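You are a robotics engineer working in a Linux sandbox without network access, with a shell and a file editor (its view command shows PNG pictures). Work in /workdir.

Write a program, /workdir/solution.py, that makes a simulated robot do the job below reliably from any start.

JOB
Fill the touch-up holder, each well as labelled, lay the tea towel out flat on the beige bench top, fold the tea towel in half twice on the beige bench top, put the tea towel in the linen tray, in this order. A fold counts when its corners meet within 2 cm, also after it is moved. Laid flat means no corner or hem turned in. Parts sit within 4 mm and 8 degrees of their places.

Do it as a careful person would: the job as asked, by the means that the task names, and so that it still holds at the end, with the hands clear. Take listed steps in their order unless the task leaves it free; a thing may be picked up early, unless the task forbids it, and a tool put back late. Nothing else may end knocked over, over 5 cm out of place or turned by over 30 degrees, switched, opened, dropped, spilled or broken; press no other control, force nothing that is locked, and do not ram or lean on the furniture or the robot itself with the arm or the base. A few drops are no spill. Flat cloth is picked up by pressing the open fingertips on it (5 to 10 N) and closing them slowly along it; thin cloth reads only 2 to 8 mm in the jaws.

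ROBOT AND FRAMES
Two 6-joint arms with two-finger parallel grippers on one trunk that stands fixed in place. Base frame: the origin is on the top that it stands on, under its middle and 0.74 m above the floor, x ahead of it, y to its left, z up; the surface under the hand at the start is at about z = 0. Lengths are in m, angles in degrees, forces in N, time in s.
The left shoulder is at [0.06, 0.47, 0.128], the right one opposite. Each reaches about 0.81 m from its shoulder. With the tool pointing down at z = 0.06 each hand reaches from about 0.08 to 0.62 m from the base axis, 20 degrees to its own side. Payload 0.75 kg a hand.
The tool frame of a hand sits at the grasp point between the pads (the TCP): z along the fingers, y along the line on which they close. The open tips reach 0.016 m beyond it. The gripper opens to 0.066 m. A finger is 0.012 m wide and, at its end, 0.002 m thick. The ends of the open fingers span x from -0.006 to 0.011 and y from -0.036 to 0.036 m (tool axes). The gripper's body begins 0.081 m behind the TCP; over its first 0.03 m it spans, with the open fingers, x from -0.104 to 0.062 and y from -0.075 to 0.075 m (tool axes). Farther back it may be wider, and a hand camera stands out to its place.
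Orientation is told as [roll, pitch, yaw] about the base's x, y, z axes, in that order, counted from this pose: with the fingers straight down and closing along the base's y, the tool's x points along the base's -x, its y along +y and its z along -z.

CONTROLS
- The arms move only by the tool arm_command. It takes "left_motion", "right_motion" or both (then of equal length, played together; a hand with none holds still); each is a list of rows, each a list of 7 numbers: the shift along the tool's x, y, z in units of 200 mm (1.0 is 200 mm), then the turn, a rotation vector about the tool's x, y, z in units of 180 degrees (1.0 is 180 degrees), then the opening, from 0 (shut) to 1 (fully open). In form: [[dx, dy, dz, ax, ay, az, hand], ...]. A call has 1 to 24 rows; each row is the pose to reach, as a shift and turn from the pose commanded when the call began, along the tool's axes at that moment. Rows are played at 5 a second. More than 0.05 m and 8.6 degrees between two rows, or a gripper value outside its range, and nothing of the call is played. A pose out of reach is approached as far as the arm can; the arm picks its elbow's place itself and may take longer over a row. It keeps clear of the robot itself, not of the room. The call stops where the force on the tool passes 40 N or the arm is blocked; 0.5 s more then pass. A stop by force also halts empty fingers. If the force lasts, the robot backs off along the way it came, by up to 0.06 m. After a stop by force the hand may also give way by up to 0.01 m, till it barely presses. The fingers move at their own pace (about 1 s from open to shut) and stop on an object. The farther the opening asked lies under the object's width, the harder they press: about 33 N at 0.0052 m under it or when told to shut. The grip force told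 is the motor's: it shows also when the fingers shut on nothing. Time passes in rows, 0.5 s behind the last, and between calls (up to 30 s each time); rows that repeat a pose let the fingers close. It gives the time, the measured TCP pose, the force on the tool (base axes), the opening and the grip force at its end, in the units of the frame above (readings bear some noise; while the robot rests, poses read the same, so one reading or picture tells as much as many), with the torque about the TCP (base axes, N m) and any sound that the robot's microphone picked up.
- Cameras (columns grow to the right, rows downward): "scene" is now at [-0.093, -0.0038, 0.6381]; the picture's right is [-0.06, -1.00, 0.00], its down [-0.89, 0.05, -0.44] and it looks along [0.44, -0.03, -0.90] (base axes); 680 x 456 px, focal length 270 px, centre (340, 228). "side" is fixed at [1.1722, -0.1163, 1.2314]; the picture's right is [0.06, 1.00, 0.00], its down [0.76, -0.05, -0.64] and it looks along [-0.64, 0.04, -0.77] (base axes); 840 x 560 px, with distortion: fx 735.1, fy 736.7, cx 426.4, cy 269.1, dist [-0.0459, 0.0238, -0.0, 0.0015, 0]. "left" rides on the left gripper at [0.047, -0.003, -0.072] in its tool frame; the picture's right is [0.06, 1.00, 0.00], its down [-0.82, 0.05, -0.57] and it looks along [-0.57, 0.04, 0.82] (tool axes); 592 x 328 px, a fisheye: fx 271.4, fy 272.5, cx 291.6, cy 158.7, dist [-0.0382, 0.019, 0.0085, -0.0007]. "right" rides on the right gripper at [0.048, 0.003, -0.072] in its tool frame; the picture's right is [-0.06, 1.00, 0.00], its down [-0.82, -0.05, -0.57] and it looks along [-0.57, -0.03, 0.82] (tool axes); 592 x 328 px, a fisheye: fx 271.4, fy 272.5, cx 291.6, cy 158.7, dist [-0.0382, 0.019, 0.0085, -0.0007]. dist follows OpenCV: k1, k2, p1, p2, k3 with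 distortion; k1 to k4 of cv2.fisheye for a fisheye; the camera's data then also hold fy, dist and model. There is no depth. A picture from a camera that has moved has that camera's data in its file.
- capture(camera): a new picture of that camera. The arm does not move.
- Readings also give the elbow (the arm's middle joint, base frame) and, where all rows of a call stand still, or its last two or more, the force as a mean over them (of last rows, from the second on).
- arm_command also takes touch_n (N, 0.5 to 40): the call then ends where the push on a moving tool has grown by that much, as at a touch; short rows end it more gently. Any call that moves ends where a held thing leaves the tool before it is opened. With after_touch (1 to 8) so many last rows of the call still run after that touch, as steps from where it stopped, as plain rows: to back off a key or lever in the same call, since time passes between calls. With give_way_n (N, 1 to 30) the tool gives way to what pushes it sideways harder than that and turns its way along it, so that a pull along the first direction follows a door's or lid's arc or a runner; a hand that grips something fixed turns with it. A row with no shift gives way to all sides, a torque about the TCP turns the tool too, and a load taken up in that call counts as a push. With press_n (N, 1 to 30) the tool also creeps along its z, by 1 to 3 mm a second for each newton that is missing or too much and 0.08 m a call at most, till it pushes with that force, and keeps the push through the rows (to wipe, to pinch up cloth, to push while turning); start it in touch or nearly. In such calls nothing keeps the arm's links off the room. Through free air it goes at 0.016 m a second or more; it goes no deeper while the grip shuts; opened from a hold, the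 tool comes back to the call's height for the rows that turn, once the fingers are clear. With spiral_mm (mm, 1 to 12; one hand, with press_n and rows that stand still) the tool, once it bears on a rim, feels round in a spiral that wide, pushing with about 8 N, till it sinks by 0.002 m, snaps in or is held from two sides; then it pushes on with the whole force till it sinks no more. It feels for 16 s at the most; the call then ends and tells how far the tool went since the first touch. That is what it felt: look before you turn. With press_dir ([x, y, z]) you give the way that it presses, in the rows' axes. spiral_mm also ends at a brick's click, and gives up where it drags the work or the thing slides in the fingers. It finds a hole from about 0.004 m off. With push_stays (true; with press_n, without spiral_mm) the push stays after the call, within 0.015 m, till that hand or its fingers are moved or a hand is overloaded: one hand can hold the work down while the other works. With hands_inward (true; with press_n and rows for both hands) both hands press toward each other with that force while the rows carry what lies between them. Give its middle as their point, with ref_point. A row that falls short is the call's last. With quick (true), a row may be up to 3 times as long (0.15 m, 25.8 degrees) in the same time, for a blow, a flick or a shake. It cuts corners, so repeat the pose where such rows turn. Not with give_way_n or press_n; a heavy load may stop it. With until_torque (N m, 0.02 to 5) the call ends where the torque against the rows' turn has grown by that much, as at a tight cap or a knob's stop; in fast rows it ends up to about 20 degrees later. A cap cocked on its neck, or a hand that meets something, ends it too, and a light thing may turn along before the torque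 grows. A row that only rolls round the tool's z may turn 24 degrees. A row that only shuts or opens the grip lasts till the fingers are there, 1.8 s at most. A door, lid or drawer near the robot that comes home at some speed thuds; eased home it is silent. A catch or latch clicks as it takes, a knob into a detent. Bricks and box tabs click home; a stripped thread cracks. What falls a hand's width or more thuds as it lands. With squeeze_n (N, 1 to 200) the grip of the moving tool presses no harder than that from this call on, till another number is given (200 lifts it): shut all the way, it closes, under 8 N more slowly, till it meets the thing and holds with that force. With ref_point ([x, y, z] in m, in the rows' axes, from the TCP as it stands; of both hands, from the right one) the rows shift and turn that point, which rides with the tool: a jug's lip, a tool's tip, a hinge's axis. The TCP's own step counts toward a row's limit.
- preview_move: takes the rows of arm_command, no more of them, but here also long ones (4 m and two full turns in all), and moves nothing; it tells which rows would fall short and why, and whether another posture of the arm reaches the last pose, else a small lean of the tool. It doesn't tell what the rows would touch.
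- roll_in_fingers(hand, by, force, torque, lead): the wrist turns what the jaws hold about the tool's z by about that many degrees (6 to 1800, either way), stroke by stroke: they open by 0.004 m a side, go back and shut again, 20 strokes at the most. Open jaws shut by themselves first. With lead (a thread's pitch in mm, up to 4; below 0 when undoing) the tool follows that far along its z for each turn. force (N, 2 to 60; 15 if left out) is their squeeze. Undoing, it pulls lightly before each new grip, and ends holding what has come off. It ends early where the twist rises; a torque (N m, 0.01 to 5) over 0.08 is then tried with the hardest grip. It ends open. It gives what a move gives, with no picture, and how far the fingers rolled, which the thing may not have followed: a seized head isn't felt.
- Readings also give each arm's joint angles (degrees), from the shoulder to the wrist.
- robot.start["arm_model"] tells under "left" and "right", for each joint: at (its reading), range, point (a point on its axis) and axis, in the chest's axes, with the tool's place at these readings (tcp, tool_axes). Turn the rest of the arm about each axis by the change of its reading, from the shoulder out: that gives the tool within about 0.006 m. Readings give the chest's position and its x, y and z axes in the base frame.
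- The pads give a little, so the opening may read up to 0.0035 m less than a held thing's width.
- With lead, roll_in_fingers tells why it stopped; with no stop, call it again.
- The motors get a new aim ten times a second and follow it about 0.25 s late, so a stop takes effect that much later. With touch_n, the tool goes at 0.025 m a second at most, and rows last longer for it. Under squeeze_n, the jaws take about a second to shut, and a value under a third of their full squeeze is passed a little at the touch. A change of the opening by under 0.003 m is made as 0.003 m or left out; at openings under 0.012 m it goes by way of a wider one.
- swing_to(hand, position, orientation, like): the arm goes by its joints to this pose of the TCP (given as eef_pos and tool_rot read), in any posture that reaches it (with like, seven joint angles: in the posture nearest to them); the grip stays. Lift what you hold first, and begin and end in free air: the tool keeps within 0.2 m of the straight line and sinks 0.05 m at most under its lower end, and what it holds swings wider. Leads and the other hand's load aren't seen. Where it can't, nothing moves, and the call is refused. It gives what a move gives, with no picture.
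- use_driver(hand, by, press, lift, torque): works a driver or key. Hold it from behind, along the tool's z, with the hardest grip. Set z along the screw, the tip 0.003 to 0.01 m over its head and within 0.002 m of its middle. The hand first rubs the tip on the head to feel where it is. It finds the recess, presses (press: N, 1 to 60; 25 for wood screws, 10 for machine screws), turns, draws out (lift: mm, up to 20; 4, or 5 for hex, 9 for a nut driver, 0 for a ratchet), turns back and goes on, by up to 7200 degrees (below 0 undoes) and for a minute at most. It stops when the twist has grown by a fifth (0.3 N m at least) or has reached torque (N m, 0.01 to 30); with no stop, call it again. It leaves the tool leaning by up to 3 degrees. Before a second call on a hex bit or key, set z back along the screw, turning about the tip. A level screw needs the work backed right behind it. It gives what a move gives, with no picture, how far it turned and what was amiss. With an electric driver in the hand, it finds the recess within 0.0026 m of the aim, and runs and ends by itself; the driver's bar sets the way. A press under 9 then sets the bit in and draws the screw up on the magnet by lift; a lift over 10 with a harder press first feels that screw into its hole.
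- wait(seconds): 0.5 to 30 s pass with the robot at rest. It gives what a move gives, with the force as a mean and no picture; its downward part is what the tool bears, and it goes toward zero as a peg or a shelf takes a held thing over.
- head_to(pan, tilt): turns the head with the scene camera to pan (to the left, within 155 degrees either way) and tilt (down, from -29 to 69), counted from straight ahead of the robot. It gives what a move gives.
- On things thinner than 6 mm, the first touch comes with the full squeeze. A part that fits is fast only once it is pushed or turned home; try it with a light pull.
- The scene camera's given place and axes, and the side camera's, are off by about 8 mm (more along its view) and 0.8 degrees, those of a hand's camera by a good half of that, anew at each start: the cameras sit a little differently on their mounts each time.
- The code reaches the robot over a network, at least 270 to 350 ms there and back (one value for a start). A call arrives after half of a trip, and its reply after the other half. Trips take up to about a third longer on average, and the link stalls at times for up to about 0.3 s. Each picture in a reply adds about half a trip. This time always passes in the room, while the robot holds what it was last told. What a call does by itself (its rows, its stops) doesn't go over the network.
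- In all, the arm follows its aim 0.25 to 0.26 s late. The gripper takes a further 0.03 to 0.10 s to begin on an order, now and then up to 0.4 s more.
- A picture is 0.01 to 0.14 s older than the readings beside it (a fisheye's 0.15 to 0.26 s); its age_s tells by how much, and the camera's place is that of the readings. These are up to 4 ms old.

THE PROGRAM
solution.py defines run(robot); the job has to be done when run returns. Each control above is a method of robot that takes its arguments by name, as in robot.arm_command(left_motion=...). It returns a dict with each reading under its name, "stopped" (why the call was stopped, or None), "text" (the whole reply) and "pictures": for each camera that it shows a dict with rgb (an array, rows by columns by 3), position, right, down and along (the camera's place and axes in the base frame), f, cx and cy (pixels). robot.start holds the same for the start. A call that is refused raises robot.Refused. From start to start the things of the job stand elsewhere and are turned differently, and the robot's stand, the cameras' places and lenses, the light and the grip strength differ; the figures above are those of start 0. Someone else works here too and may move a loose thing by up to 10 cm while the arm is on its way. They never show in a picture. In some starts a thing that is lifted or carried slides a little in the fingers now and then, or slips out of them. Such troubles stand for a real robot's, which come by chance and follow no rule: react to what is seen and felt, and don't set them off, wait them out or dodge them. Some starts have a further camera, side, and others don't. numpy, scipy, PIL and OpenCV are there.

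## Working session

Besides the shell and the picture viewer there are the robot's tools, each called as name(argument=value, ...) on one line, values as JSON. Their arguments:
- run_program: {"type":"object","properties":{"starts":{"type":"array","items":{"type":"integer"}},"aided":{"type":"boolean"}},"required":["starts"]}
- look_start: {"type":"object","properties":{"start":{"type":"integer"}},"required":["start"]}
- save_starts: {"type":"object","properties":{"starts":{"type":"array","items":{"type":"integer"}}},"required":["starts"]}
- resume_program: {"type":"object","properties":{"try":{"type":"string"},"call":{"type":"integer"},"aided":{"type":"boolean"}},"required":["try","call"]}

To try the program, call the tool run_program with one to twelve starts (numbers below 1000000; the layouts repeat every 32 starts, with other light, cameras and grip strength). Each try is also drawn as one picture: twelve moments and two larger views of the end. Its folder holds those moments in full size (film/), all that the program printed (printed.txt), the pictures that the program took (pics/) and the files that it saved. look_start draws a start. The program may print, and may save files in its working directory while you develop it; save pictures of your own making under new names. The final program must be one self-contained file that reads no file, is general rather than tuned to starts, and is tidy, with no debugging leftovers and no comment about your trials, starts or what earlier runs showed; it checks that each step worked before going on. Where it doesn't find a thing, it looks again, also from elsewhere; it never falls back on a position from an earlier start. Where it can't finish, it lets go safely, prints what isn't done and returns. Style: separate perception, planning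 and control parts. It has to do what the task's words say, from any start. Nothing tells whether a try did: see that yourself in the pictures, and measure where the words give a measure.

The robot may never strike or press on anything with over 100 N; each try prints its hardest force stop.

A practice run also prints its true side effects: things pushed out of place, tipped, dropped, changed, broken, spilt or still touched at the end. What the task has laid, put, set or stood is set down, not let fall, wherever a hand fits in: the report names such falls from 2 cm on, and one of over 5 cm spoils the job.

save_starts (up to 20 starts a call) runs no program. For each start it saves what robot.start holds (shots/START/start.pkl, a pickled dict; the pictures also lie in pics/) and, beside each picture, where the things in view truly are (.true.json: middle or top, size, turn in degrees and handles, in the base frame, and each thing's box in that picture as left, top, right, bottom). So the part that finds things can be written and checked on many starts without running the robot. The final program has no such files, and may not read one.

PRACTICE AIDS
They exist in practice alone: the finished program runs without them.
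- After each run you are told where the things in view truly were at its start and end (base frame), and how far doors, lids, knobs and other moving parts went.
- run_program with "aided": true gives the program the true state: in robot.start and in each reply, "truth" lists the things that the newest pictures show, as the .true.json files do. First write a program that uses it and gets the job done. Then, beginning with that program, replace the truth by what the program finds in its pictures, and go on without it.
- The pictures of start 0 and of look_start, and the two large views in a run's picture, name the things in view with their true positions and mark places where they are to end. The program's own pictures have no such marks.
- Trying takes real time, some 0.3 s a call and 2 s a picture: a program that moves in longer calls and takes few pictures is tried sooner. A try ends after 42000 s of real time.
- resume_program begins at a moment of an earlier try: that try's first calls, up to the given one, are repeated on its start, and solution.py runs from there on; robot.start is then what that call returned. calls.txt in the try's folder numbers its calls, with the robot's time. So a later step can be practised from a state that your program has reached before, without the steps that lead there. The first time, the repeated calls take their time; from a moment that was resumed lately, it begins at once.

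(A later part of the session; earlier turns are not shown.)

```bash
cd /workdir && cat src/50*.py src/51*.py
```

```text
# ======================================================================================
# The job: getting the cameras and the arms to agree
# ======================================================================================

HEAD_TILT_DEGREES = 62.0


def park(rig, *arms):
    """Raises the hands and takes them to the sides, out of the head camera's way."""
    def route(arm):
        start = raised(arm.aim, max(arm.aim.p[2], SAFE_HEIGHT + 0.01))
        return [start] + arc(arm.kinematics, start, parking_pose(arm.kinematics))

    rig.travel({arm: route(arm) for arm in arms})
    for arm in arms:
        rig.regain_command(arm)


def measure_mount(rig, arm):
    view = rig.capture(arm.side)
    arm.mount = find_camera_mount(view, relative(arm.read, view.given), arm.gap)
    return arm.mount is not None


def calibrate(rig, holder):
    """Learns the errors of both arms from pictures of the holder; returns the holder's pose."""
    sightings = []
    for arm in rig.arms:
        poses = calibration_poses(arm.kinematics, at(holder.p, HOLDER_TOP), 7)
        for y in (0.2, 0.3, 0.1):
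            rig.move(arm, Pose(np.array([0.28, -y * arm.kinematics.mirror, SAFE_HEIGHT]), pointing_down(0.0)),
                     gap=FULL_GAP)
            if measure_mount(rig, arm):
                break
        else:
            raise Trouble(f"the {arm.side} camera does not show the fingertips")
        mount = arm.mount
        for pose in poses:
            rig.move(arm, pose, rest=1)
            view = rig.look(arm)
            yaws = heading(holder.R[:, 0]) + np.radians(np.arange(-9, 10, 3))
            rough, score = search_holder(view, holder.p, 0.08, yaws, 0.003)
            log('sighting', arm.side, arm.pose.p, (rough.p - holder.p) * 1000, score)  # dev
            camera = camera_against_holder(view, rough, [0.01] * 3 + [0.05] * 3, (7, 5, 3, 2, 1.5))
            show_edges('cal', view)  # dev
            if camera is not None:
                sightings.append(Sighting(arm.kinematics, arm.read, arm.joints, mount, camera))
                holder, solved = solve_calibration(sightings, holder)
                for each in rig.arms:
                    if each.kinematics in solved:
                        each.kinematics.joint_errors, each.mount = solved[each.kinematics]
        log(arm.side, 'joint errors', np.degrees(arm.kinematics.joint_errors), 'mount', arm.mount.p, 'holder', holder.p, np.degrees(heading(holder.R[:, 0])))  # dev
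        park(rig, arm)
    return holder


def line_up_head(rig, view, seen, holder):
    """Corrects the head camera's pose so that it sees the holder where the hands found it."""
    camera = camera_against_holder(view, seen, [0.004, 0.004, 0.012] + [0.012] * 3, (2, 1.5, 1))
    if camera is not None:
        view.pose = rig.head_camera = compose(holder, camera)


def find_holder(rig):
    """A picture of the head camera that shows the holder, and the holder's pose in it."""
    for pan in (0.0, 12.0, -8.0):
        rig.call("head_to", pan=pan, tilt=HEAD_TILT_DEGREES)
        view = rig.overview()
        holder = holder_in_overview(view)
        if holder is not None:
            return view, holder
    raise Trouble("the holder was not found")


def set_up(rig):
    """Calibrates on the holder, anew if that is moved meanwhile; returns its pose and the bench's edges."""
    for arm in rig.arms:
        rig.regain_command(arm)
    park(rig, *rig.arms)
    _, before = find_holder(rig)
    for _ in range(3):
        holder = calibrate(rig, before)
        view, after = find_holder(rig)
        if length(after.p - before.p) < 0.004 and length(turn_between(after.R, before.R)) < 0.03:
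            line_up_head(rig, view, after, holder)
            return holder, find_bench(view)
        before = after
    raise Trouble("the holder does not stay in its place")


# ======================================================================================
# The job: filling the holder
# ======================================================================================

class Stock:
    """What is known of where the holder and the containers are."""

    def __init__(self, arms, holder, bench):
        self.arms, self.holder, self.bench = arms, holder, bench
        self.loose, self.seated, self.astray = {}, set(), set()

    def missing(self):
        return [kind for kind in KINDS if kind not in self.seated and kind not in self.loose]

    def seat(self, kind):
        return seat_in(self.holder, kind)

    def obstacles(self, without=None):
        containers = {**self.loose, **{kind: self.seat(kind) for kind in self.seated}}
        containers.pop(without, None)
        return Obstacles(self.arms, self.holder, containers)

    def on_holder(self, points):
        return (np.abs((points[..., :2] - self.holder.p[:2]) @ self.holder.R[:2, :2]) < HOLDER_HALF).all(axis=-1)

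    def on_bench(self, points):
        xy = points[..., :2]
        off_robot = (length(xy) > 0.06) & (length(xy - self.arms[0].shoulder[:2]) > 0.10)
        return ~self.on_holder(xy) & off_robot & ((xy < self.bench) & (xy > [-0.09, -0.26])).all(axis=-1)

    def hide_seated(self, view):
        block(view, [part for kind in self.seated for part in container_parts(kind, self.seat(kind))])

    def find(self, view, centre=np.zeros(2), reach=1.0):
        """The containers that a view shows within reach of a place; those gone astray may lie anywhere."""
        def within(area):
            return lambda points: area(points) & (length(points[..., :2] - centre[:2]) < reach)

        self.hide_seated(view)
        candidates = []
        for kind in set(KINDS) - self.seated:
            candidates += container_candidates(view, kind, within(self.on_bench), 0.0, kind in self.astray)
            if kind in self.astray:
                candidates += container_candidates(view, kind, within(self.on_holder), HOLDER_TOP, True)
        return best_candidates(candidates)

    def survey(self, view):
        """Starts afresh from a picture of the head camera."""
        seen = holder_in_overview(view, self.seated) or self.holder
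        if length(seen.p - self.holder.p) > 0.003 or length(turn_between(seen.R, self.holder.R)) > 0.04:
            self.holder = seen
        found = self.find(view)
        for kind, (pose, score) in found.items(): log('survey', kind.name, pose.p, '%.2f' % score, 'stands' if stands(pose) else np.degrees(heading(pose.R[:, 2])))  # dev
        self.loose = {kind: pose for kind, (pose, score) in found.items() if score > 0.35}

    def update_near(self, view, point):
        """Notes the containers that a hand camera shows near a point; returns their kinds."""
        noted = set()
        for kind, (pose, score) in self.find(view, point, 0.14).items():
            as_known = kind in self.loose and length(pose.p - self.loose[kind].p) < 0.015
            if as_known or score > 0.5:
                fit = refine_resting(view, kind, pose)
                log('  near', kind.name, fit.pose.p, '%.2f %.2f' % (score, fit.share), as_known, 'stands' if stands(pose) else np.degrees(heading(fit.pose.R[:, 2])))  # dev
                if fit.share > (0.4 if as_known else 0.55):
                    self.loose[kind] = fit.pose
                    noted.add(kind)
        return noted

    def track_holder(self, view):
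        """Corrects the holder's pose from a hand camera's picture; false if it is not about where it was."""
        self.hide_seated(view)
        camera = camera_against_holder(view, self.holder, [0.002, 0.002, 0.0007, 0.003, 0.003, 0.008],
                                       (5, 3, 2, 1.5), share=0.55)
        show_edges('holder', view)  # dev
        if camera is not None:
            R = view.pose.R @ camera.R.T
            self.holder = Pose(view.pose.p - R @ camera.p, R)
        return camera is not None


class Filling:
    """Puts the containers into their wells with the left hand."""

    SEARCH_SPOTS = np.array([(0.25, 0.45), (0.45, 0.52), (0.25, 0.28), (0.06, 0.26), (0.10, 0.10), (0.30, 0.08)])
    TRIES = 6

    def __init__(self, rig, holder, bench):
        self.rig, self.arm, self.kinematics = rig, rig.left, rig.left.kinematics
        self.stock = Stock([arm.kinematics for arm in rig.arms], holder, bench)
        self.kind = self.held = None

    def run(self):
        failures = dict.fromkeys(KINDS, 0)
        self.look_round()
        while any(failures[kind] < self.TRIES for kind in self.stock.loose):
            kind = self.next_kind(failures)
            try:
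                self.handle(kind)
            except Trouble as trouble:
                log('TROUBLE', trouble, DEV.get('truth', {}).get(kind.name))  # dev
                failures[kind] += 1
                self.stock.astray.add(kind)
                self.empty_hand()
                self.look_round()
        park(self.rig, self.arm)
        left_out = [kind.name for kind in KINDS if kind not in self.stock.seated]
        if left_out:
            raise Trouble("not in the holder: " + ", ".join(left_out))

    def handle(self, kind):
        """Takes a container to its well or, if it lies, to where it can stand."""
        self.look_at(kind)
        standing = stands(self.stock.loose[kind])
        self.take(kind)
        if standing:
            setting = self.carry_to_well()
            self.insert(setting.pose.R)
            self.let_go(setting.gap)
            self.check_seated(kind)
        else:
            self.set_aside()
            raise Trouble(f"the {kind.name} has to be taken anew")

    # Finding and choosing

    def look_round(self):
        """Surveys the bench with the head camera, and with the hand's camera while containers are missing."""
        park(self.rig, self.arm)
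        view = self.rig.overview()
        dump('survey', dict(view=view_state(view), holder=tuple(self.stock.holder), bench=self.stock.bench, truth=DEV.get('truth')))  # dev
        self.stock.survey(view)
        self.stock.astray.update(self.stock.missing())
        for spot in at(self.SEARCH_SPOTS, 0.0):
            if self.stock.missing():
                for pose in calibration_poses(self.kinematics, spot, 1):
                    self.cross_to(pose, gap=FULL_GAP)
                    self.stock.update_near(self.rig.look(self.arm), spot)

    def plan(self, kind):
        obstacles, container = self.stock.obstacles(without=kind), self.stock.loose[kind]
        if stands(container):
            return plan_grasp(self.kinematics, obstacles, kind, container, self.stock.seat(kind))
        return plan_righting(self.kinematics, obstacles, kind, container)

    def next_kind(self, failures):
        """The lowest container that the hand has room to take."""
        rooms = {}
        for kind in sorted(self.stock.loose, key=lambda kind: (failures[kind] // 2, kind.height)):
            if failures[kind] < self.TRIES:
                grasp = self.plan(kind)
                room = grasp.clearance if grasp else -1.0
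                if room > 0.007:
                    return kind
                rooms[kind] = room - 0.005 * failures[kind]
        return max(rooms, key=rooms.get)

    # Taking and leaving a container

    def cross_to(self, goal, **options):
        load = container_parts(self.kind, self.held) if self.kind else []
        points = np.vstack([hand_skin(round(max(self.arm.gap, options.get("gap", 0.0)), 3))] + load)
        route = plan_crossing(self.kinematics, self.stock.obstacles(), points, self.arm.pose, goal)
        if self.rig.move(self.arm, *route, rest=1, **options):
            raise Trouble("the arm was stopped on its way")
        self.rig.regain_command(self.arm)

    def look_at(self, kind):
        """Looks at the container from above, and again while it is not where it was thought to be."""
        for _ in range(3):
            grasp, before = self.plan(kind), self.stock.loose[kind]
            if grasp is None:
                raise Trouble(f"the {kind.name} is out of reach")
            self.cross_to(raised(grasp.pose, 0.16), gap=FULL_GAP)
            if kind not in self.stock.update_near(self.rig.look(self.arm), before.p):
                break
            if length(self.stock.loose[kind].p - before.p) < 0.015:
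                return
        raise Trouble(f"the {kind.name} is not where it was")

    def take(self, kind):
        rig, arm, known = self.rig, self.arm, self.stock.loose[kind]
        grasp = self.plan(kind)
        if grasp is None or grasp.clearance < 0.0:
            raise Trouble(f"there is no room to take the {kind.name}")
        log('TAKE', kind.name, grasp.pose.p, 'clearance %.3f' % grasp.clearance, np.degrees(turn_between(FINGERS_DOWN, grasp.pose.R)).round())  # dev
        top = np.vstack(container_parts(kind, known))[:, 2].max()
        over = raised(grasp.pose, top + TIP_LENGTH + 0.014)
        if length(turn_between(arm.aim.R, over.R)) > 0.5:
            self.cross_to(raised(over, 0.16))
        rig.move(arm, raised(over, max(arm.aim.p[2], over.p[2] + 0.025)), gap=grasp.gap)
        rig.move(arm, over, speed=0.1)
        view = rig.look(arm)
        container, score = search_near(view, coloured_like(view, kind), kind, known, 0.005, 0.001)
        container, share, _ = refine_resting(view, kind, container)
        log('  over', (container.p - known.p) * 1000, '%.2f %.2f' % (score, share)); show_edges('over', view)  # dev
        if score < 0.25:
            raise Trouble(f"the {kind.name} is not where it was")
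        goal = compose(container, relative(known, grasp.pose))
        rig.home_in(arm, raised(goal, over.p[2] - 0.008), speed=0.06)
        rig.home_in(arm, goal, touch_n=9)
        log('  at grasp', (arm.pose.p - goal.p) * 1000)  # dev
        if arm.pose.p[2] > goal.p[2] + 0.008:
            raise Trouble(f"the fingers met something on the way to the {kind.name}")
        rig.grip([arm], 0.0, squeeze_n=200)
        held = relative(arm.pose, container)
        self.check_grip(kind)
        self.kind, self.held = kind, Pose(held.p * [1, 0, 1], held.R)
        del self.stock.loose[kind]
        rig.shift(arm, 0.045 * UP, speed=0.12, rest=1)
        self.look_in_hand()

    def check_grip(self, kind):
        if not -0.005 < self.arm.gap - 2 * kind.radius < 0.003:
            self.kind = None
            raise Trouble(f"the {kind.name} is not in the fingers")

    def look_in_hand(self):
        """Notes how the container now sits in the fingers; returns the picture."""
        view = self.rig.look(self.arm)
        self.check_grip(self.kind)
        self.held = find_held(view, self.kind, self.arm.pose, self.held) or self.held
        block(view, container_parts(self.kind, compose(self.arm.pose, self.held)))
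        return view

    def let_go(self, gap):
        self.rig.grip([self.arm], gap)
        self.kind = None
        self.rig.shift(self.arm, 0.085 * UP, speed=0.1, rest=1)

    def set_aside(self):
        """Leaves the held container on a free part of the bench."""
        setting = plan_setting_aside(self.kinematics, self.stock.obstacles(), self.kind, self.held)
        if setting is None:
            raise Trouble(f"there is no place for the {self.kind.name}")
        goal = setting.pose
        self.cross_to(raised(goal, goal.p[2] + 0.07))
        self.rig.move(self.arm, raised(goal, goal.p[2] + 0.03), speed=0.1)
        self.rig.home_in(self.arm, raised(goal, goal.p[2] - 0.015), touch_n=4)
        self.let_go(setting.gap)

    def empty_hand(self):
        if self.kind is not None and self.arm.gap > 0.01:
            self.set_aside()
        elif self.arm.told_gap == 0:
            self.let_go(min(self.arm.gap + 0.012, FULL_GAP))
        self.kind = None

    # Setting a container into its well

    def carry_to_well(self):
        """Brings the container over its well; returns the plan for setting it."""
        stock, kind = self.stock, self.kind
        for _ in range(3):
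            setting = plan_setting(self.kinematics, stock.obstacles(), kind, self.held, stock.seat(kind).p)
            if setting is None:
                raise Trouble(f"the well of the {kind.name} is out of reach")
            self.cross_to(raised(setting.pose, setting.pose.p[2] + 0.07))
            if stock.track_holder(self.look_in_hand()):
                return setting
            park(self.rig, self.arm)
            stock.survey(self.rig.overview())
            stock.loose.pop(kind, None)
        raise Trouble("the holder is not where it was")

    def hover(self, R, height, shift=0.0):
        """The tool pose that holds the container over its well, its bottom at a height over the holder."""
        return tool_for(self.held, placed(self.stock.holder, at(WELLS[self.kind], HOLDER_TOP + height)) + shift, R)

    def offset(self):
        """Where the container's bottom is from the middle of its well's mouth."""
        return compose(self.arm.pose, self.held).p - placed(self.stock.holder, at(WELLS[self.kind], HOLDER_TOP))

    def line_up(self, R):
        """Brings the bottom to just over the well, always by the same approach so that the joints trail alike."""
        aside = 0.006 * at(left_of(direction(self.kinematics.azimuth(self.arm.pose.p))), 0.0)
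        shift, height = np.zeros(3), 0.012
        for attempt in range(5):
            self.rig.move(self.arm, self.hover(R, 0.05, shift + aside), self.hover(R, 0.025, shift),
                          self.hover(R, height, shift), speed=0.08, rest=1)
            if attempt == 0 and not self.stock.track_holder(self.look_in_hand()):
                raise Trouble("the holder is not where it was")
            offset = self.offset()
            log('  line', (offset * 1000).round(1))  # dev
            if length(offset[:2]) < 0.0008 + 0.0002 * attempt:
                break
            shift, height = shift - 0.7 / (1 + 0.4 * attempt) * (offset - height * UP), 0.007

    def insert(self, R):
        rig, arm = self.rig, self.arm
        depth = HOLDER_TOP - WELL_FLOOR
        for attempt in range(4):
            self.line_up(R)
            rig.shift(arm, -(self.offset()[2] + depth + 0.006) * UP, touch_n=7)
            log('  down', (self.offset() * 1000).round(1), arm.force)  # dev
            if attempt and self.offset()[2] > -0.0015:
                rig.grip([arm], 0.0, rows=2, press_n=6, spiral_mm=2, press_dir=arm.down)
                log('  spiral', (self.offset() * 1000).round(1), arm.force)  # dev
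            for _ in range(2):
                if 0.005 - depth < self.offset()[2] < -0.0015:
                    rig.home_in(arm, self.hover(R, -depth - 0.006), touch_n=12)
                    log('  on down', (self.offset() * 1000).round(1), arm.force)  # dev
            self.check_grip(self.kind)
            if self.offset()[2] < 0.009 - depth:
                return
            rig.shift(arm, 0.06 * UP, speed=0.08)
            rig.regain_command(arm)
        raise Trouble(f"the {self.kind.name} does not go into its well")

    def check_seated(self, kind):
        """Looks whether the container fits the floor of its well better than the holder's top."""
        view, seat = self.rig.look(self.arm), self.stock.seat(kind)
        fit = coloured_like(view, kind)
        inside, on_top = (search_near(view, fit, kind, raised(seat, z), 0.004, 0.001)[1] for z in (seat.p[2], HOLDER_TOP))
        log('  seated %.2f %.2f' % (inside, on_top))  # dev
        if inside < max(0.25, 0.8 * on_top):
            raise Trouble(f"the {kind.name} is not in its well")
        self.stock.seated.add(kind)
```

```bash
cd /workdir && cat src/21*.py; cat exp/resume.py; cat dev/util.py dev/harness.py dev/lg.sh dev/sm.py dev/both.sh
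```

```text
# ======================================================================================
# Perception: the holder
# ======================================================================================

Kind = namedtuple("Kind", "name radius height bottle colour hue_tolerance light")

# In the order of the holder's wells, row by row; each well's label has its container's colour.
KINDS = [
    Kind("cleaner bottle", 0.0200, 0.105, True, (70, 138, 76), 0.075, (0.35, 1.4)),
    Kind("swab tube", 0.0135, 0.085, False, (70, 98, 142), 0.085, (0.40, 1.4)),
    Kind("cavity paint pot", 0.0180, 0.060, False, (220, 210, 180), 0.024, (0.50, 1.3)),
    Kind("primer pot", 0.0160, 0.060, False, (138, 134, 121), 0.028, (0.45, 1.2)),
    Kind("thinner bottle", 0.0145, 0.080, True, (112, 72, 46), 0.050, (0.35, 1.3)),
    Kind("polish jar", 0.0190, 0.055, False, (212, 170, 54), 0.070, (0.35, 1.3)),
    Kind("grease pot", 0.0125, 0.055, False, (172, 62, 50), 0.075, (0.35, 1.3)),
    Kind("brush tube", 0.0115, 0.085, False, (208, 114, 48), 0.065, (0.45, 1.3)),
    Kind("sanding paste pot", 0.0170, 0.056, False, (122, 70, 140), 0.090, (0.35, 1.3)),
]
HOLDER_HALF = np.array([0.094, 0.090])
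HOLDER_TOP = 0.032
WELL_FLOOR = 0.006
WELL_PLAY = 0.0007
LABEL_HALF = np.array([0.00575, 0.0253])
WELLS = {kind: np.array([-0.005 + 0.061 * (i // 3 - 1), 0.060 * (i % 3 - 1)]) for i, kind in enumerate(KINDS)}
LABELS = {kind: well + [0.029, 0.0] for kind, well in WELLS.items()}


def holder_parts(holder):
    return [placed(holder, box(HOLDER_HALF[0] * np.array([-1, 1]), HOLDER_HALF[1] * np.array([-1, 1]),
                               (0.0, HOLDER_TOP)))]


def holder_look(xy):
    """The colours of the holder's top and of the bench round it, at places in the holder's frame."""
    look = np.where((np.abs(xy) < HOLDER_HALF).all(-1)[..., None], 62.0, BENCH_COLOUR)
    for kind in KINDS:
        look[length(xy - WELLS[kind]) < kind.radius] = 18.0
        look[(np.abs(xy - LABELS[kind]) < LABEL_HALF).all(-1)] = 0.75 * np.array(kind.colour) + 30
    return look.astype(np.float32)


def holder_features(colours):
    light = colours.mean(axis=-1)
    r, g, b = np.moveaxis(colours / (light[..., None] + 60), -1, 0)
    return np.stack([np.tanh((light - 90) / 25), 0.8 * np.tanh((light - 38) / 14),
                     2.5 * (r - g), 2.5 * (b - g)], axis=-1).astype(np.float32)


def search_holder(view, centre, reach, yaws, cell):
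    """The holder's rough pose within reach of a place, and how well the picture bears it out."""
    stamp = Chart.around((0, 0), 0.145, cell)
    chart = Chart.around(centre, reach + 0.145, cell)
    colours, seen = chart.draw(view, view.colour, HOLDER_TOP)
    features, seen = holder_features(colours), seen.astype(np.float32)
    best = (-np.inf, None)
    for yaw in yaws:
        local = stamp.places @ about_z(yaw)[:2, :2]
        inside = (np.abs(local) < HOLDER_HALF + 0.022).all(-1)
        look = holder_features(cv2.GaussianBlur(holder_look(local), (0, 0), 0.5))
        mean = look[inside].mean(axis=0)
        weights = (look - mean) * inside[..., None]
        agreement = cv2.matchTemplate((features - mean) * seen[..., None], weights, cv2.TM_CCORR)
        possible = cv2.matchTemplate(seen, (weights ** 2).sum(axis=-1), cv2.TM_CCORR)
        score = agreement / (possible + 0.15 * (weights ** 2).sum())
        index = np.unravel_index(score.argmax(), score.shape)
        if score[index] > best[0]:
            best = (score[index], flat_pose(chart.low + cell * np.array(index) - stamp.low, yaw))
    return best[1], best[0]


def holder_edges(eye):
    """Edge points on the holder's top, with the directions in which it gets brighter there."""
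    points, brighter = [], []
    for kind in KINDS:
        rim = direction(np.arange(24) * np.pi / 12)
        points.append(WELLS[kind] + rim * (kind.radius + WELL_PLAY))
        brighter.append(rim)
    frames = [(LABELS[kind], LABEL_HALF, -1.0, (8, 2)) for kind in KINDS] + [(np.zeros(2), HOLDER_HALF, 1.0, (24, 24))]
    for centre, half, sign, counts in frames:
        for axis, side in itertools.product((0, 1), (-1, 1)):
            if sign > 0 and side * eye[axis] > half[axis] - 0.005:
                continue
            out = side * np.eye(2)[axis]
            along = np.linspace(-0.85, 0.85, counts[axis] + 2)[1:-1, None] * half * np.eye(2)[1 - axis]
            points.append(centre + out * half + along)
            brighter.append(np.tile(sign * out, (len(along), 1)))
    return at(np.vstack(points), HOLDER_TOP), at(np.vstack(brighter), 0.0)


def camera_against_holder(view, holder, spread, reaches, share=0.7):
    """The camera's pose in the holder's frame from the holder's edges, or None if too few of them fit.

    spread says how far the view's pose may be off: three shifts and three turns about the holder.
    """
    camera = relative(holder, view.pose)
    points, brighter = holder_edges(camera.p)
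    along = np.cross(UP, brighter)
    shown = view.sees(view.project(placed(holder, points)))
    pivot = points[shown].mean(axis=0) if shown.any() else HOLDER_TOP * UP

    def edges(error):
        pose = pivoted(camera, pivot, error)
        uv, ahead, out = (view.pixels((p - pose.p) @ pose.R)
                          for p in (points, points + 0.001 * along, points + 0.001 * brighter))
        normals = left_of(unit(ahead - uv))
        return uv, normals * np.sign((normals * (out - uv)).sum(1))[:, None]

    error, fits = fit_edges(view, np.sqrt(view.colour.max(axis=2)), edges, spread, reaches, 0.35)
    hold = np.linalg.eigvalsh(brighter[fits, :2].T @ brighter[fits, :2])[0]
    log('  holder fit', (error[:3] * 1000).round(1), np.degrees(error[3:]).round(2), 'fits', fits.sum(), 'of', shown.sum(), 'hold %.1f' % hold)  # dev
    DEV['edges'] = (edges(error)[0], fits)  # dev
    return pivoted(camera, pivot, error) if hold > 5 and fits.sum() > share * shown.sum() else None


def holder_seen_from(view, camera):
    """The holder's pose on the bench, given the view's camera in the holder's frame."""
    R = view.pose.R @ camera.R.T
    top = view.pose.p + R @ (HOLDER_TOP * UP - camera.p)
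    return flat_pose(view.on_level(view.project(top), HOLDER_TOP), heading(R[:, 0]))


Sighting = namedtuple("Sighting", "kinematics read joints mount camera")
JOINT_SPREAD = np.radians([1.0, 1.0, 1.0, 2.5, 1.5, 1.5])
MOUNT_SPREAD = np.array([0.0006] * 3 + [0.007] * 3)


def solve_calibration(sightings, holder):
    """The holder's pose, and each arm's joint errors and camera mount, that best explain the sightings."""
    mounts = {sighting.kinematics: sighting.mount for sighting in sightings}
    top = HOLDER_TOP * UP

    def unpack(x):
        pose = flat_pose(holder.p[:2] + 0.1 * x[:2], heading(holder.R[:, 0]) + 0.3 * x[2])
        return pose, {kinematics: (own[:6] * JOINT_SPREAD, pivoted(mount, FINGERTIP, own[6:] * MOUNT_SPREAD))
                      for (kinematics, mount), own in zip(mounts.items(), x[3:].reshape(-1, 12))}

    def misses(x):
        pose, arms = unpack(x)
        parts = [x]
        for kinematics, read, joints, _, seen in sightings:
            errors, mount = arms[kinematics]
            camera = relative(pose, compose(kinematics.shifted(read, joints, errors), mount))
            coarse = (length(seen.p) / 0.25) ** 2
            miss = np.append(((top - camera.p) @ camera.R - (top - seen.p) @ seen.R) / [0.0005, 0.0005, 0.001],
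                             turn_between(camera.R, seen.R) / 0.004) / coarse
            parts.append(miss / (1 + (miss / 3) ** 2) ** 0.25)
        return np.concatenate(parts)

    x = least_squares(misses, np.zeros(3 + 12 * len(mounts))).x
    log('  calibration', len(sightings), 'rms', np.sqrt((misses(x)[len(x):].reshape(-1, 6) ** 2).mean(1)).round(1))  # dev
    return unpack(x)
def save_cal(rig,holder,bench):
    key=tuple(np.round(DEV['truth']['cleaner bottle']['centre'][:2],2)) if 'truth' in DEV else None
    pickle.dump(dict(arms=[(a.kinematics.joint_errors,tuple(a.mount)) for a in rig.arms],head=tuple(rig.head_camera),holder=tuple(holder),bench=bench),open('cal.pkl','wb'))
def load_cal(rig,path):
    d=pickle.load(open(path,'rb'))
    for a,(j,m) in zip(rig.arms,d['arms']): a.kinematics.joint_errors=j; a.mount=Pose(*m)
    rig.head_camera=Pose(*d['head']); return Pose(*d['holder']),d['bench']
import sys; sys.path.insert(0,'/workdir/dev')
from sol import *
import json,glob
NAMES=['cleaner bottle', 'swab tube', 'cavity paint pot', 'primer pot', 'thinner bottle', 'polish jar', 'grease pot', 'brush tube', 'sanding paste pot']
def start(s):
    st=pickle.load(open(f'/workdir/shots/{s}/start.pkl','rb')); th={}
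    for f in glob.glob(f'/workdir/shots/{s}/pics/*.true.json'):
        for t in json.load(open(f))['things']: th[t['name']]=t
    return st,th
def rpy(v): return Rotation.from_euler('xyz',v,degrees=True).as_matrix()@FINGERS_DOWN
def montage(ims,cols,path='/workdir/tmp/a.png',scale=1,bgr=False):
    ims=[np.ascontiguousarray(i if i.ndim==3 else np.dstack([i]*3)) for i in ims]
    H=max(i.shape[0] for i in ims); W=max(i.shape[1] for i in ims)
    ims=[np.pad(i,((0,H-i.shape[0]),(0,W-i.shape[1]),(0,0))) for i in ims]
    while len(ims)%cols: ims.append(ims[0]*0)
    M=np.vstack([np.hstack(ims[i:i+cols]) for i in range(0,len(ims),cols)])
    if scale!=1: M=cv2.resize(M,None,fx=scale,fy=scale,interpolation=cv2.INTER_AREA if scale<1 else cv2.INTER_CUBIC)
    cv2.imwrite(path,M if bgr else M[...,::-1])
def mkview(d):
    v=View.__new__(View)
    for k,x in d.items(): setattr(v,k,Pose(*x) if isinstance(x,tuple) else x)
    b=bench_colour_in(v); balance(v,BENCH_COLOUR if b is None else b); return v
KN={k.name:k for k in KINDS}
from util import *
import sol,time
def load(name):
    src=open('/workdir/dev/sol.py').read(); g={}; exec(src,g); exec(open('/workdir/exp/%s.py'%name).read(),g)
    class A:
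        def __init__(s,side): s.side=side; s.kinematics=g['Kinematics'](side)
    class Rg: arms=[A('left'),A('right')]
    g['ROOM']=g['Room']([a.kinematics for a in Rg.arms],g['flat_pose']((0.469,0.322)),g['flat_pose']((0.41,-0.415))); g['Rg']=Rg
    return {k:v for k,v in g.items() if not k.startswith('__')},g
def why(K,p):
    q=K.inverse(p); low,high=K.LIMITS.T
    v=dict(**{'lo%d'%i:x for i,x in enumerate(q-low)},**{'hi%d'%i:x for i,x in enumerate(high-q)},stretch=q[2]-np.radians(26),wrist=q[4]-np.radians(15),roll=np.radians(100)-abs(q[3]))
    k=min(v,key=v.get); return '%s %.2f'%(k,v[k])
#!/bin/bash
cd /workdir; d=$(ls -d runs/* | tail -1); echo $d; grep -v "stopped in row\|pinch plan" $d/log.txt | cut -c1-${1:-250}; tail -5 $d/printed.txt | cut -c1-300
import sys,glob,cv2,numpy as np
sys.path.insert(0,'/workdir/dev')
from util import montage
# usage: sm.py run cols scale side|hand [filters]
ims=[]; run=sys.argv[1] if sys.argv[1]!='last' else sorted(glob.glob('/workdir/runs/*'))[-1].split('/')[-1]
for f in sorted(glob.glob(f'/workdir/runs/{run}/v*.jpg')):
    if len(sys.argv)>5 and not any(k in f.split('/')[-1] for k in sys.argv[5:]): continue
    im=cv2.imread(f); side=im.shape[:2]==(440,550)
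    if side!=(sys.argv[4]!='hand'): continue
    if side: im=im[110:380,130:440] if sys.argv[4]=='side' else im[40:420,20:440]
    im=np.clip(im*1.3,0,255).astype(np.uint8); cv2.putText(im,f.split('/')[-1][:-4],(3,16),0,0.5,(0,255,255),1); ims.append(im)
montage(ims,int(sys.argv[2]),bgr=True,scale=float(sys.argv[3]))
#!/bin/bash
cd /workdir; python3 dev/sm.py last ${1:-4} ${2:-1.1} side; cp tmp/a.png tmp/b.png; python3 dev/sm.py last ${3:-4} ${4:-0.8} hand; python3 -c "
import cv2,numpy as np
a=cv2.imread('tmp/a.png'); b=cv2.imread('tmp/b.png'); W=max(a.shape[1],b.shape[1])
c=np.vstack([np.pad(i,((0,0),(0,W-i.shape[1]),(0,0))) for i in (b,a)]); s=min(1,1400/W,1200/c.shape[0])
cv2.imwrite('tmp/a.png',cv2.resize(c,None,fx=s,fy=s,interpolation=cv2.INTER_AREA))"
```

```bash
cd /workdir && wc -l exp/* && for f in exp/tw9.py exp/tw8.py exp/e32.py exp/e31.py; do echo "#### $f"; cat $f; done | cut -c1-260
```

```text
   32 exp/common.py
   19 exp/e1.py
   19 exp/e10.py
   25 exp/e11.py
   17 exp/e12.py
   20 exp/e13.py
   18 exp/e14.py
    6 exp/e15.py
   10 exp/e16.py
   19 exp/e17.py
    7 exp/e18.py
   14 exp/e19.py
   25 exp/e2.py
    7 exp/e20.py
   16 exp/e21.py
   19 exp/e22.py
    9 exp/e23.py
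   16 exp/e24.py
    5 exp/e25.py
   16 exp/e26.py
   11 exp/e27.py
    5 exp/e28.py
   10 exp/e29.py
   15 exp/e3.py
    5 exp/e30.py
   13 exp/e31.py
    6 exp/e32.py
   25 exp/e4.py
   11 exp/e5.py
   11 exp/e6.py
   15 exp/e7.py
   15 exp/e8.py
   21 exp/e9.py
    7 exp/resume.py
  107 exp/tw.py
  252 exp/tw2.py
   75 exp/tw3.py
  138 exp/tw4.py
   69 exp/tw5.py
  113 exp/tw6.py
   64 exp/tw7.py
   60 exp/tw8.py
   62 exp/tw9.py
 1429 total
#### exp/tw9.py
exec(open('/workdir/exp/tw8.py').read())
def release2(rig,n,gap=0.04):
    for a in rig.arms: rig.regain_command(a)
    rig.travel({a:[Pose(a.aim.p+0.010*UP,a.aim.R)] for a in rig.arms},speed=0.01,gap=gap)
    rig.travel({a:[Pose(a.aim.p-0.035*a.aim.R[:,2]+at(0.008*n,0),a.aim.R),Pose(a.aim.p-0.08*a.aim.R[:,2]+0.03*UP,a.aim.R)] for a in rig.arms},speed=0.05)
def spine_from_above(rig,a,guess,n,name):
    K=a.kinematics; R=pointing_down(heading(n)-np.pi/2 if abs(wrap(heading(n)-np.pi/2-K.azimuth(guess)))<np.pi/2 else heading(n)+np.pi/2)
    g=looking_at(at(guess,0.0),R,0.17); s=lifted(K,a.aim,0.12); rig.move(a,s,*joint_way(K,s,raised(g,0.13)),g,gap=FULL_GAP,rest=2); rig.regain_command(a)
    v=rig.look(a); show(name,v.rgb[0:280,100:490]); ch,col,m=cloth_chart(v,guess,0.12,0.001,z=0.008); P=ch.places[largest_patch(m)]-guess
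    s,t=P@n,P@left_of(n); front=np.array([s[abs(t-k)<0.004].max(initial=-1) for k in np.arange(-0.06,0.061,0.02)]); near=s>front[3]-0.04
    log('   spine front',(front*1000).round(),'sides',(t[near].min()*1000).round(),(t[near].max()*1000).round())
    return front
def tray_frames(tray,n,L,tilt,end=0.105):
    rim=tray.p[:2]-0.147*n; F=lambda s,z,t: Pose(at(rim+s*n,z),about_z(heading(n))@about_y(t))
    out=[F(-0.05,L+0.05,tilt),F(-0.045,L+0.016,tilt),F(0.02,L+0.008,tilt)]
    for ang,r in ((70,L-0.03),(55,L-0.045),(40,L-0.055),(25,L-0.04)): out.append(F(r*np.cos(np.radians(ang)),0.03+r*np.sin(np.radians(ang)),tilt))
    return out+[F(L+0.01,0.045,tilt),F(0.147+end,0.016,tilt)]
def carry(rig,spot,n,V):
    a=rig.right; K=a.kinematics; gap=V['gap']; tilt=np.radians(V.get('tilt',0)); rig.capture('side'); c0=corners()
    yaw=heading(n)+np.pi/2; yaw+=np.pi*(abs(wrap(yaw-K.azimuth(spot)))>np.pi/2)
    base=Pose(at(spot,0),about_z(heading(n)))
    if V['mode']=='edge':
        g=tool_at(at(spot+(V['off']-gap/2)*n,0.003),pointing_down(yaw)); s=np.sign(g.R[:2,1]@n); guess=-s*np.arcsin(V.get('thick',0.004)/gap)
        g=pivoted(g,placed(g,FINGERTIP),np.r_[0,0,0,unit(np.cross(g.R[:,1],UP))*guess]); log('   guess',np.degrees(guess),np.degrees(tilt_of(g.R)))
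        approach(rig,a,g,gap,0.12); touch(rig,a,g); level(rig,[a],V['press'],guess=guess); hshow(rig,a,'touch'); close_together(rig,[a],V['press'])
    else:
        R=pointing_down(yaw,tilt,heading(-n)); low=R[:,1]*np.sign(R[:2,1]@n)*gap/2; G=lambda s,z: tool_at(at(spot+s*n,z)-low,R)
        approach(rig,a,G(0.02,0.0),gap,0.12); touch(rig,a,G(0.02,0.0)); rig.grip([a],gap,rows=3,press_n=2,press_dir=down(a)); hshow(rig,a,'touch'); log('   low tip',tip(a)+low)
        v=(G(-V['deep'],0).p-a.pose.p)*[1,1,0]; press_drag(rig,{a:v},press=2,n=8); log('   low tip',tip(a)+low); hshow(rig,a,'under'); tell(rig,'  scooped',c0)
        rig.play({a:[Pose(a.command.p+k/8*low,a.command.R) for k in range(1,9)]},{a:np.linspace(gap,0,9)[1:]}); rig.grip([a],0.0,rows=3)
    log('   closed',a.gap,tip(a)); tell(rig,'  after pinch',c0); hshow(rig,a,'closed')
    base=Pose(at(tip(a),0),about_z(heading(n))@about_y(tilt)); rel=relative(base,a.pose); rise(rig,a,0.03,rest=2); log('   gap',a.gap)
    def follow(frames,**kw): return rig.move(a,*[compose(f,rel) for f in frames],**kw)
    t2=np.radians(V.get('tilt2',20)); F=lambda p,t: Pose(np.array(p),about_z(heading(n))@about_y(t)); x,y=base.p[:2]
    follow(dense([raised(base,0.03),F([x+0.03,y,0.12],t2),F([x+0.09,y,0.20],t2),F([x+0.11,y-0.04,0.25],t2)]),speed=0.1,rest=4); shot(rig,'hang'); hshow(rig,a,'hang'); t=tip(a); log('   hang',((corners()-t)*1000).round().tolist())
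    fr=tray_frames(ROOM.tray,np.array([-1.0,0]),V.get('L',0.2),t2)
    follow(dense([F([x+0.11,y-0.04,0.25],t2),fr[0]]),speed=0.12,rest=4)
    for f in fr[1:]:
        rig.home_in(a,compose(f,rel),speed=0.07); rig.capture('side'); t=tip(a); c=corners()
        log('     tip',(t*1000).round(),'corners x',(c[:,0]*1000).round(),'y',(c[:,1]*1000).round(),'z',(c[:,2]*1000).round())
        if f is fr[4]: wide(rig,'rim')
    wide(rig,'down'); rig.move(a,Pose(a.aim.p+0.01*UP,a.aim.R),speed=0.01,gap=0.04); rig.move(a,Pose(a.aim.p-0.04*a.aim.R[:,2],a.aim.R),Pose(a.aim.p+0.12*UP,a.aim.R),speed=0.05)
    rig.move(a,tool_at([0.33,-0.2,0.16],a.aim.R)); wide(rig,'end')
def wide(rig,name):
    im=rig.capture('side').rgb[110:550,0:550]; show(name,im); spread(name)
def release3(rig,n,gap=0.04):
    for a in rig.arms: rig.regain_command(a)
    for a in rig.arms:
        b=rig.other(a); out=unit((tip(a)-tip(b))*[1,1,0])
        rig.move(a,Pose(a.aim.p+0.012*UP,a.aim.R),speed=0.01,gap=gap); hshow(rig,a,a.side+'open'); spread('open %.3f'%a.gap)
        rig.move(a,Pose(a.aim.p-0.02*a.aim.R[:,2]+0.015*out,a.aim.R),speed=0.03,rest=2); hshow(rig,a,a.side+'out'); log(tip(a),a.force)
        rig.move(a,Pose(a.aim.p-0.02*a.aim.R[:,2]+0.015*out,a.aim.R),speed=0.03,rest=2); hshow(rig,a,a.side+'out2'); log(tip(a),a.force); shot(rig,a.side+'out2')
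def release3(rig,n,gap=0.04):
    for a in rig.arms: rig.regain_command(a)
    for a in rig.arms:
        b=rig.other(a); out=unit((tip(a)-tip(b))*[1,1,0])
        rig.move(a,Pose(a.aim.p+0.012*UP,a.aim.R),speed=0.01,gap=gap)
        rig.move(a,Pose(a.aim.p-0.04*a.aim.R[:,2]+0.03*out,a.aim.R),speed=0.04,rest=1)
def shove(rig,a,p,v,press=3):
    g=hold_pose(a.kinematics,at(p,0.004),a.kinematics.azimuth(p)); approach(rig,a,g,0.0,0.12); touch(rig,a,g); log('   shove z',tip(a))
    press_drag(rig,{a:v},press=press,n=int(length(v)/0.012)+1); rise(rig,a)
def hshow(rig,a,name): show(name,rig.look(a).rgb[0:280,100:490])
#### exp/tw8.py
exec(open('/workdir/exp/tw7.py').read())
import fcntl
def variant():
    with open('/workdir/tmp/queue.txt','r+') as f:
        fcntl.flock(f,fcntl.LOCK_EX); lines=f.read().splitlines(); f.seek(0); f.truncate(); f.write('\n'.join(lines[1:])+'\n')
    v=eval('dict(%s)'%lines[0]); log('VARIANT',lines[0]); return v
def hshow(rig,a,name): show(name,np.hstack([rig.look(b).rgb[0:280,100:490] for b in (a,rig.other(a))]))
def plan_one(a,spot,u,gap,half,end,n,tilt,z=0.0):
    K=a.kinematics; best=None; fr=lay_frames(end,n,half,tilt)
    for s in (1,-1):
        base=Pose(at(spot,z),about_z(heading(s*u))); frames=dense(lift_frames(base,half,fr[0])+fr[1:],0.08)
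        for c,g in pinch_options(K,spot,u,gap,z):
            route=[compose(f,relative(base,g)) for f in frames]; mg=min(K.margin(p) for p in route); q6=np.array([K.inverse(p)[5] for p in [g]+route])
            c+=0.1*length(turn_between(base.R,about_z(heading(n))))
            if mg>0.05 and np.abs(np.diff(q6)).max()<2 and (best is None or c<best[0]) and min(room_for(K,p,0.0) for p in route)>0.008: best=(c,g,base,fr,mg)
    if best is None: raise Trouble('no plan')
    log('   plan cost %.2f margin %.2f'%(best[0],best[4]),np.degrees([np.arccos(-best[1].R[2,2]),yaw_of(best[1].R)]).round()); return best[1:4]
def watch(rig,b,p,yaw=None,lean=0.9,far=0.22):
    K=b.kinematics; az=K.azimuth(p); g=looking_at(np.array(p),pointing_down(az if yaw is None else yaw,lean,az),far)
    rig.move(b,*joint_way(K,b.aim,g),gap=FULL_GAP)
def fold_one(rig,a,spot,u,half,end,n,name,gap=0.042,press=6,tilt=np.radians(45),z=0.002,squeeze=200):
    rig.capture('side'); c0=corners(); g,base,fr=plan_one(a,spot,u,gap,half,end,n,tilt,z)
    approach(rig,a,g,gap,0.15); touch(rig,a,g); level(rig,[a],press); hshow(rig,a,name+'touch'); close_together(rig,[a],press,squeeze)
    log('   closed',a.gap,((tip(a)-placed(g,FINGERTIP))*1000).round(1)); tell(rig,'  after pinch',c0); rel=relative(base,a.pose)
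    rise(rig,a,0.03,rest=2); log('   gap',a.gap)
    if a.gap<0.001: snap(rig,'missed'); raise Trouble('missed')
    def follow(frames,**kw): return rig.move(a,*[compose(f,rel) for f in frames],**kw)
    follow(dense(lift_frames(base,half,fr[0])[1:]),speed=0.1,rest=5); shot(rig,name+'hang'); hshow(rig,a,name+'hang'); log('   tip',tip(a))
    if LAY['trace']:
        for f in dense(fr,0.03):
            follow([f],speed=LAY['speed']); rig.capture('side'); t=tip(a); c=corners()
            log('     tip s,z',((t[:2]-end)@n*1000).round(),(t[2]*1000).round(),'corners behind',((t-c)[:,:2]@n*1000).round(),'aside',((t-c)[:,:2]@left_of(n)*1000).round(),'z',(c[:,2]*1000).round())
    else: follow(dense(fr),speed=LAY['speed'],rest=1)
    log('   tip',tip(a)); shot(rig,name+'down'); hshow(rig,a,name+'down')
    rig.move(a,Pose(a.aim.p+0.006*UP,a.aim.R),speed=0.01,gap=0.022)
    rig.move(a,Pose(a.aim.p+at(0.035*n,0.02),a.aim.R),Pose(a.aim.p+at(0.045*n,0.08),a.aim.R),speed=0.06); park(rig,a); shot(rig,name)
def strip(n):
    c=corners()[:,:2]; v=unit(c[3]+c[2]-c[0]-c[1]); f=left_of(v); f=f*np.sign(f@n); return c.mean(0),v,f
def level(rig,arms,press=6,most=7,guess=0.0):
    a=arms[0]; lo,hi=None,None; step=0.0; hist=[]; push=np.radians(0.35)
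    for k in range(most):
        c=a.command; axis=unit(np.cross(c.R[:,1],UP)); goal=pivoted(c,placed(c,FINGERTIP),np.r_[0,0,0,axis*step])
        rig.play({a:[goal]*3},{a:[a.told_gap]*3},press_n=press,press_dir=down(a),push_stays=True)
        axis=unit(np.cross(a.pose.R[:,1],UP)); tilt=tilt_of(a.pose.R); cop=-(torque(a)@axis)/max(a.force[2],3)/(a.gap/2)
        hist.append('%.2f/%.2f/%.0f'%(np.degrees(tilt),cop,a.force[2]))
        if abs(cop)<0.5 and a.force[2]>0.5*press and abs(tilt-guess)<0.02: break
        if a.force[2]<=0.5*press and abs(cop)<0.5: step=0.0; continue
        if cop>0: hi=tilt
        else: lo=tilt
        if lo is not None and hi is not None: step=-np.sign(cop)*np.clip(abs(hi-lo)/2,0.002,0.008)
        else: step=-np.sign(cop)*max((tilt-guess)*np.sign(cop)+0.5*push,push*(1+0.5*k))
    log('   level',a.side,*hist,'at',tip(a))
def peek(rig,a,p,name,lean=1.0,far=0.13,toward=None):
    K=a.kinematics; az=K.azimuth(p) if toward is None else toward
    for l in np.arange(lean,0,-0.05):
        g=looking_at(np.array(p,float),pointing_down(az,l,az),far)
        g=raised(g,g.p[2]+max(0,0.012-placed(g,hand_skin(0.066))[:,2].min()))
        if K.margin(g)>0.05 and room_for(K,g,0.066)>0.008: break
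    s=lifted(K,a.aim,0.12); e=raised(g,max(g.p[2],0.12))
    rig.move(a,s,*joint_way(K,s,e),g,gap=FULL_GAP,rest=2); show(name,rig.look(a).rgb[0:280,0:592]); rig.move(a,e)
#### exp/e32.py
exec(open('/workdir/exp/tw9.py').read())
def run(robot):
    rig=setup(robot); L,R=rig.arms; V=variant(); n=np.array([-1.0,0.0]); mid=(tip(L)+tip(R))[:2]/2
    release3(rig,n); park(rig,L); v=np.array([0.10,-0.08]); shove(rig,R,mid-0.09*n,v); mid=mid+v; shot(rig,'shoved')
    front=spine_from_above(rig,R,mid,n,'above'); side=V['side']
    carry(rig,mid+np.interp(-side,np.arange(-0.06,0.061,0.02),front)*n+[0,side],n,V)
#### exp/e31.py
exec(open('/workdir/exp/tw8.py').read())
def run(robot):
    rig=setup(robot); L,R=rig.arms; LAY.update(hang_tilt=0.3)
    c=tell(rig,'start')
    for a,i in ((R,1),(L,2)): iron(rig,a,c[i,:2],bis(c,i))
    park(rig,L,R); c=tell(rig,'ironed')[:,:2]; shot(rig,'ironed')
    v=unit(c[3]-c[0]); f=-left_of(v); n=np.array([-1.0,0.0])
    fold(rig,[(c[3]+c[2])/2-0.014*v,(c[0]+c[1])/2+0.014*v],f,0.1475,np.array([0.21,-0.03]),n,'f1')
    m,v,f=strip(n); now=flat_pose(m+0.071*f,heading(v))
    slide(rig,now,flat_pose((0.31,-0.02),np.pi-0.001),{L:np.array([0.15,0.03]),R:np.array([-0.16,-0.03])}); park(rig,L,R); shot(rig,'turned')
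    m,v,f=strip(np.array([0,-1.0])); c=corners()[:,:2]; hem=max((c[0]+c[3])/2,(c[1]+c[2])/2,key=lambda p:p@f); LAY.update(hang_tilt=1.0,shallow=0.13,dip=0.04,drag=0.015,trace=1)
    fold(rig,[hem+0.012*f,m+(0.142-0.012)*f],v,0.2175,np.array([0.178,-0.01]),n,"f2",z=0.002,tilt=np.radians(30),gap=0.048,press=8)
    c=corners().mean(0); peek(rig,L,[0.30,c[1],0.01],'peekL'); park(rig,L); peek(rig,R,[0.22,c[1]-0.1,0.01],'peekR'); park(rig,R)
```

```bash
cd /workdir && cat src/22*.py | sed -n 1,60p; grep -n "def holder_in_overview" -A25 src/22*.py
```

```text
# ======================================================================================
# Perception: the containers; a container's pose is that of the middle of its bottom
# ======================================================================================

BAND = 1
Fit = namedtuple("Fit", "pose share support")


def profile(kind):
    """Radius and height of the circles between a container's sections; section BAND is its white band."""
    radius, height = kind.radius, kind.height
    cap = 0.58 * radius if kind.bottle else radius - 0.0002
    return [(radius - 0.0005, 0.0), (radius, height - 0.048), (radius, height - 0.025),
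            (radius - 0.0003, height - 0.024), (cap, height - 0.016), (cap, height - 0.0017)]


def container_parts(kind, pose):
    rings = [placed(pose, ring(radius, z, 24)) for radius, z in profile(kind)]
    return [np.vstack(pair) for pair in zip(rings, rings[1:])]


def middle_of(kind, pose):
    return placed(pose, 0.5 * kind.height * UP)


def stands(pose):
    return pose.R[2, 2] > 0.9


def lying_pose(kind, middle, toward):
    """A container on its side, its cap pointing along the heading toward."""
    R = about_z(toward) @ about_y(np.pi / 2)
    return Pose(middle - 0.5 * kind.height * R[:, 2], R)


def is_white(kind):
    return min(kind.colour) > 160


def coloured_like(view, kind):
    """An image of how well each pixel fits the container's colour; the towel's blue is more cyan."""
    blue, violet = blue_tint(view.colour)
    return likeness(view.colour, kind.colour, kind.hue_tolerance, *kind.light) * ((blue < 0.06) | (violet > 0.51))


def section_map(view, kind, pose):
    """For each pixel, which of the container's sections would show there; -1 beside it."""
    parts = container_parts(kind, pose)
    eye = relative(pose, view.pose).p[2]
    heights = np.array([z for _, z in profile(kind)])
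    sections = np.full(view.blocked.shape, -1)
    for i in np.argsort(-np.maximum(heights[:-1] - eye, eye - heights[1:])):
        sections[view.outline_of(parts[i]) > 0] = i
    return sections


def edge_pixels(view, points, onward):
    """Pixel positions of edge points, and the normals to the left of the edges' way."""
225:def holder_in_overview(view, seated=()):
226-    """The holder's pose in a picture of the head camera, or None; seated are the kinds that stand in it."""
227-    holder, score = search_holder(view, (0.3, 0.15), 0.35, np.radians(np.arange(0, 360, 4)), 0.006)
228-    log('holder search', holder.p, np.degrees(heading(holder.R[:, 0])), score)  # dev
229-    view = copy.copy(view)
230-    view.blocked = view.blocked.copy()
231-    block(view, [part for kind in seated for part in container_parts(kind, seat_in(holder, kind))], margin=1)
232-    camera = camera_against_holder(view, holder, [0.008] * 3 + [0.01, 0.01, 0.05], (3, 2, 1.5, 1), share=0.6)
233-    return None if camera is None else holder_seen_from(view, camera)
```

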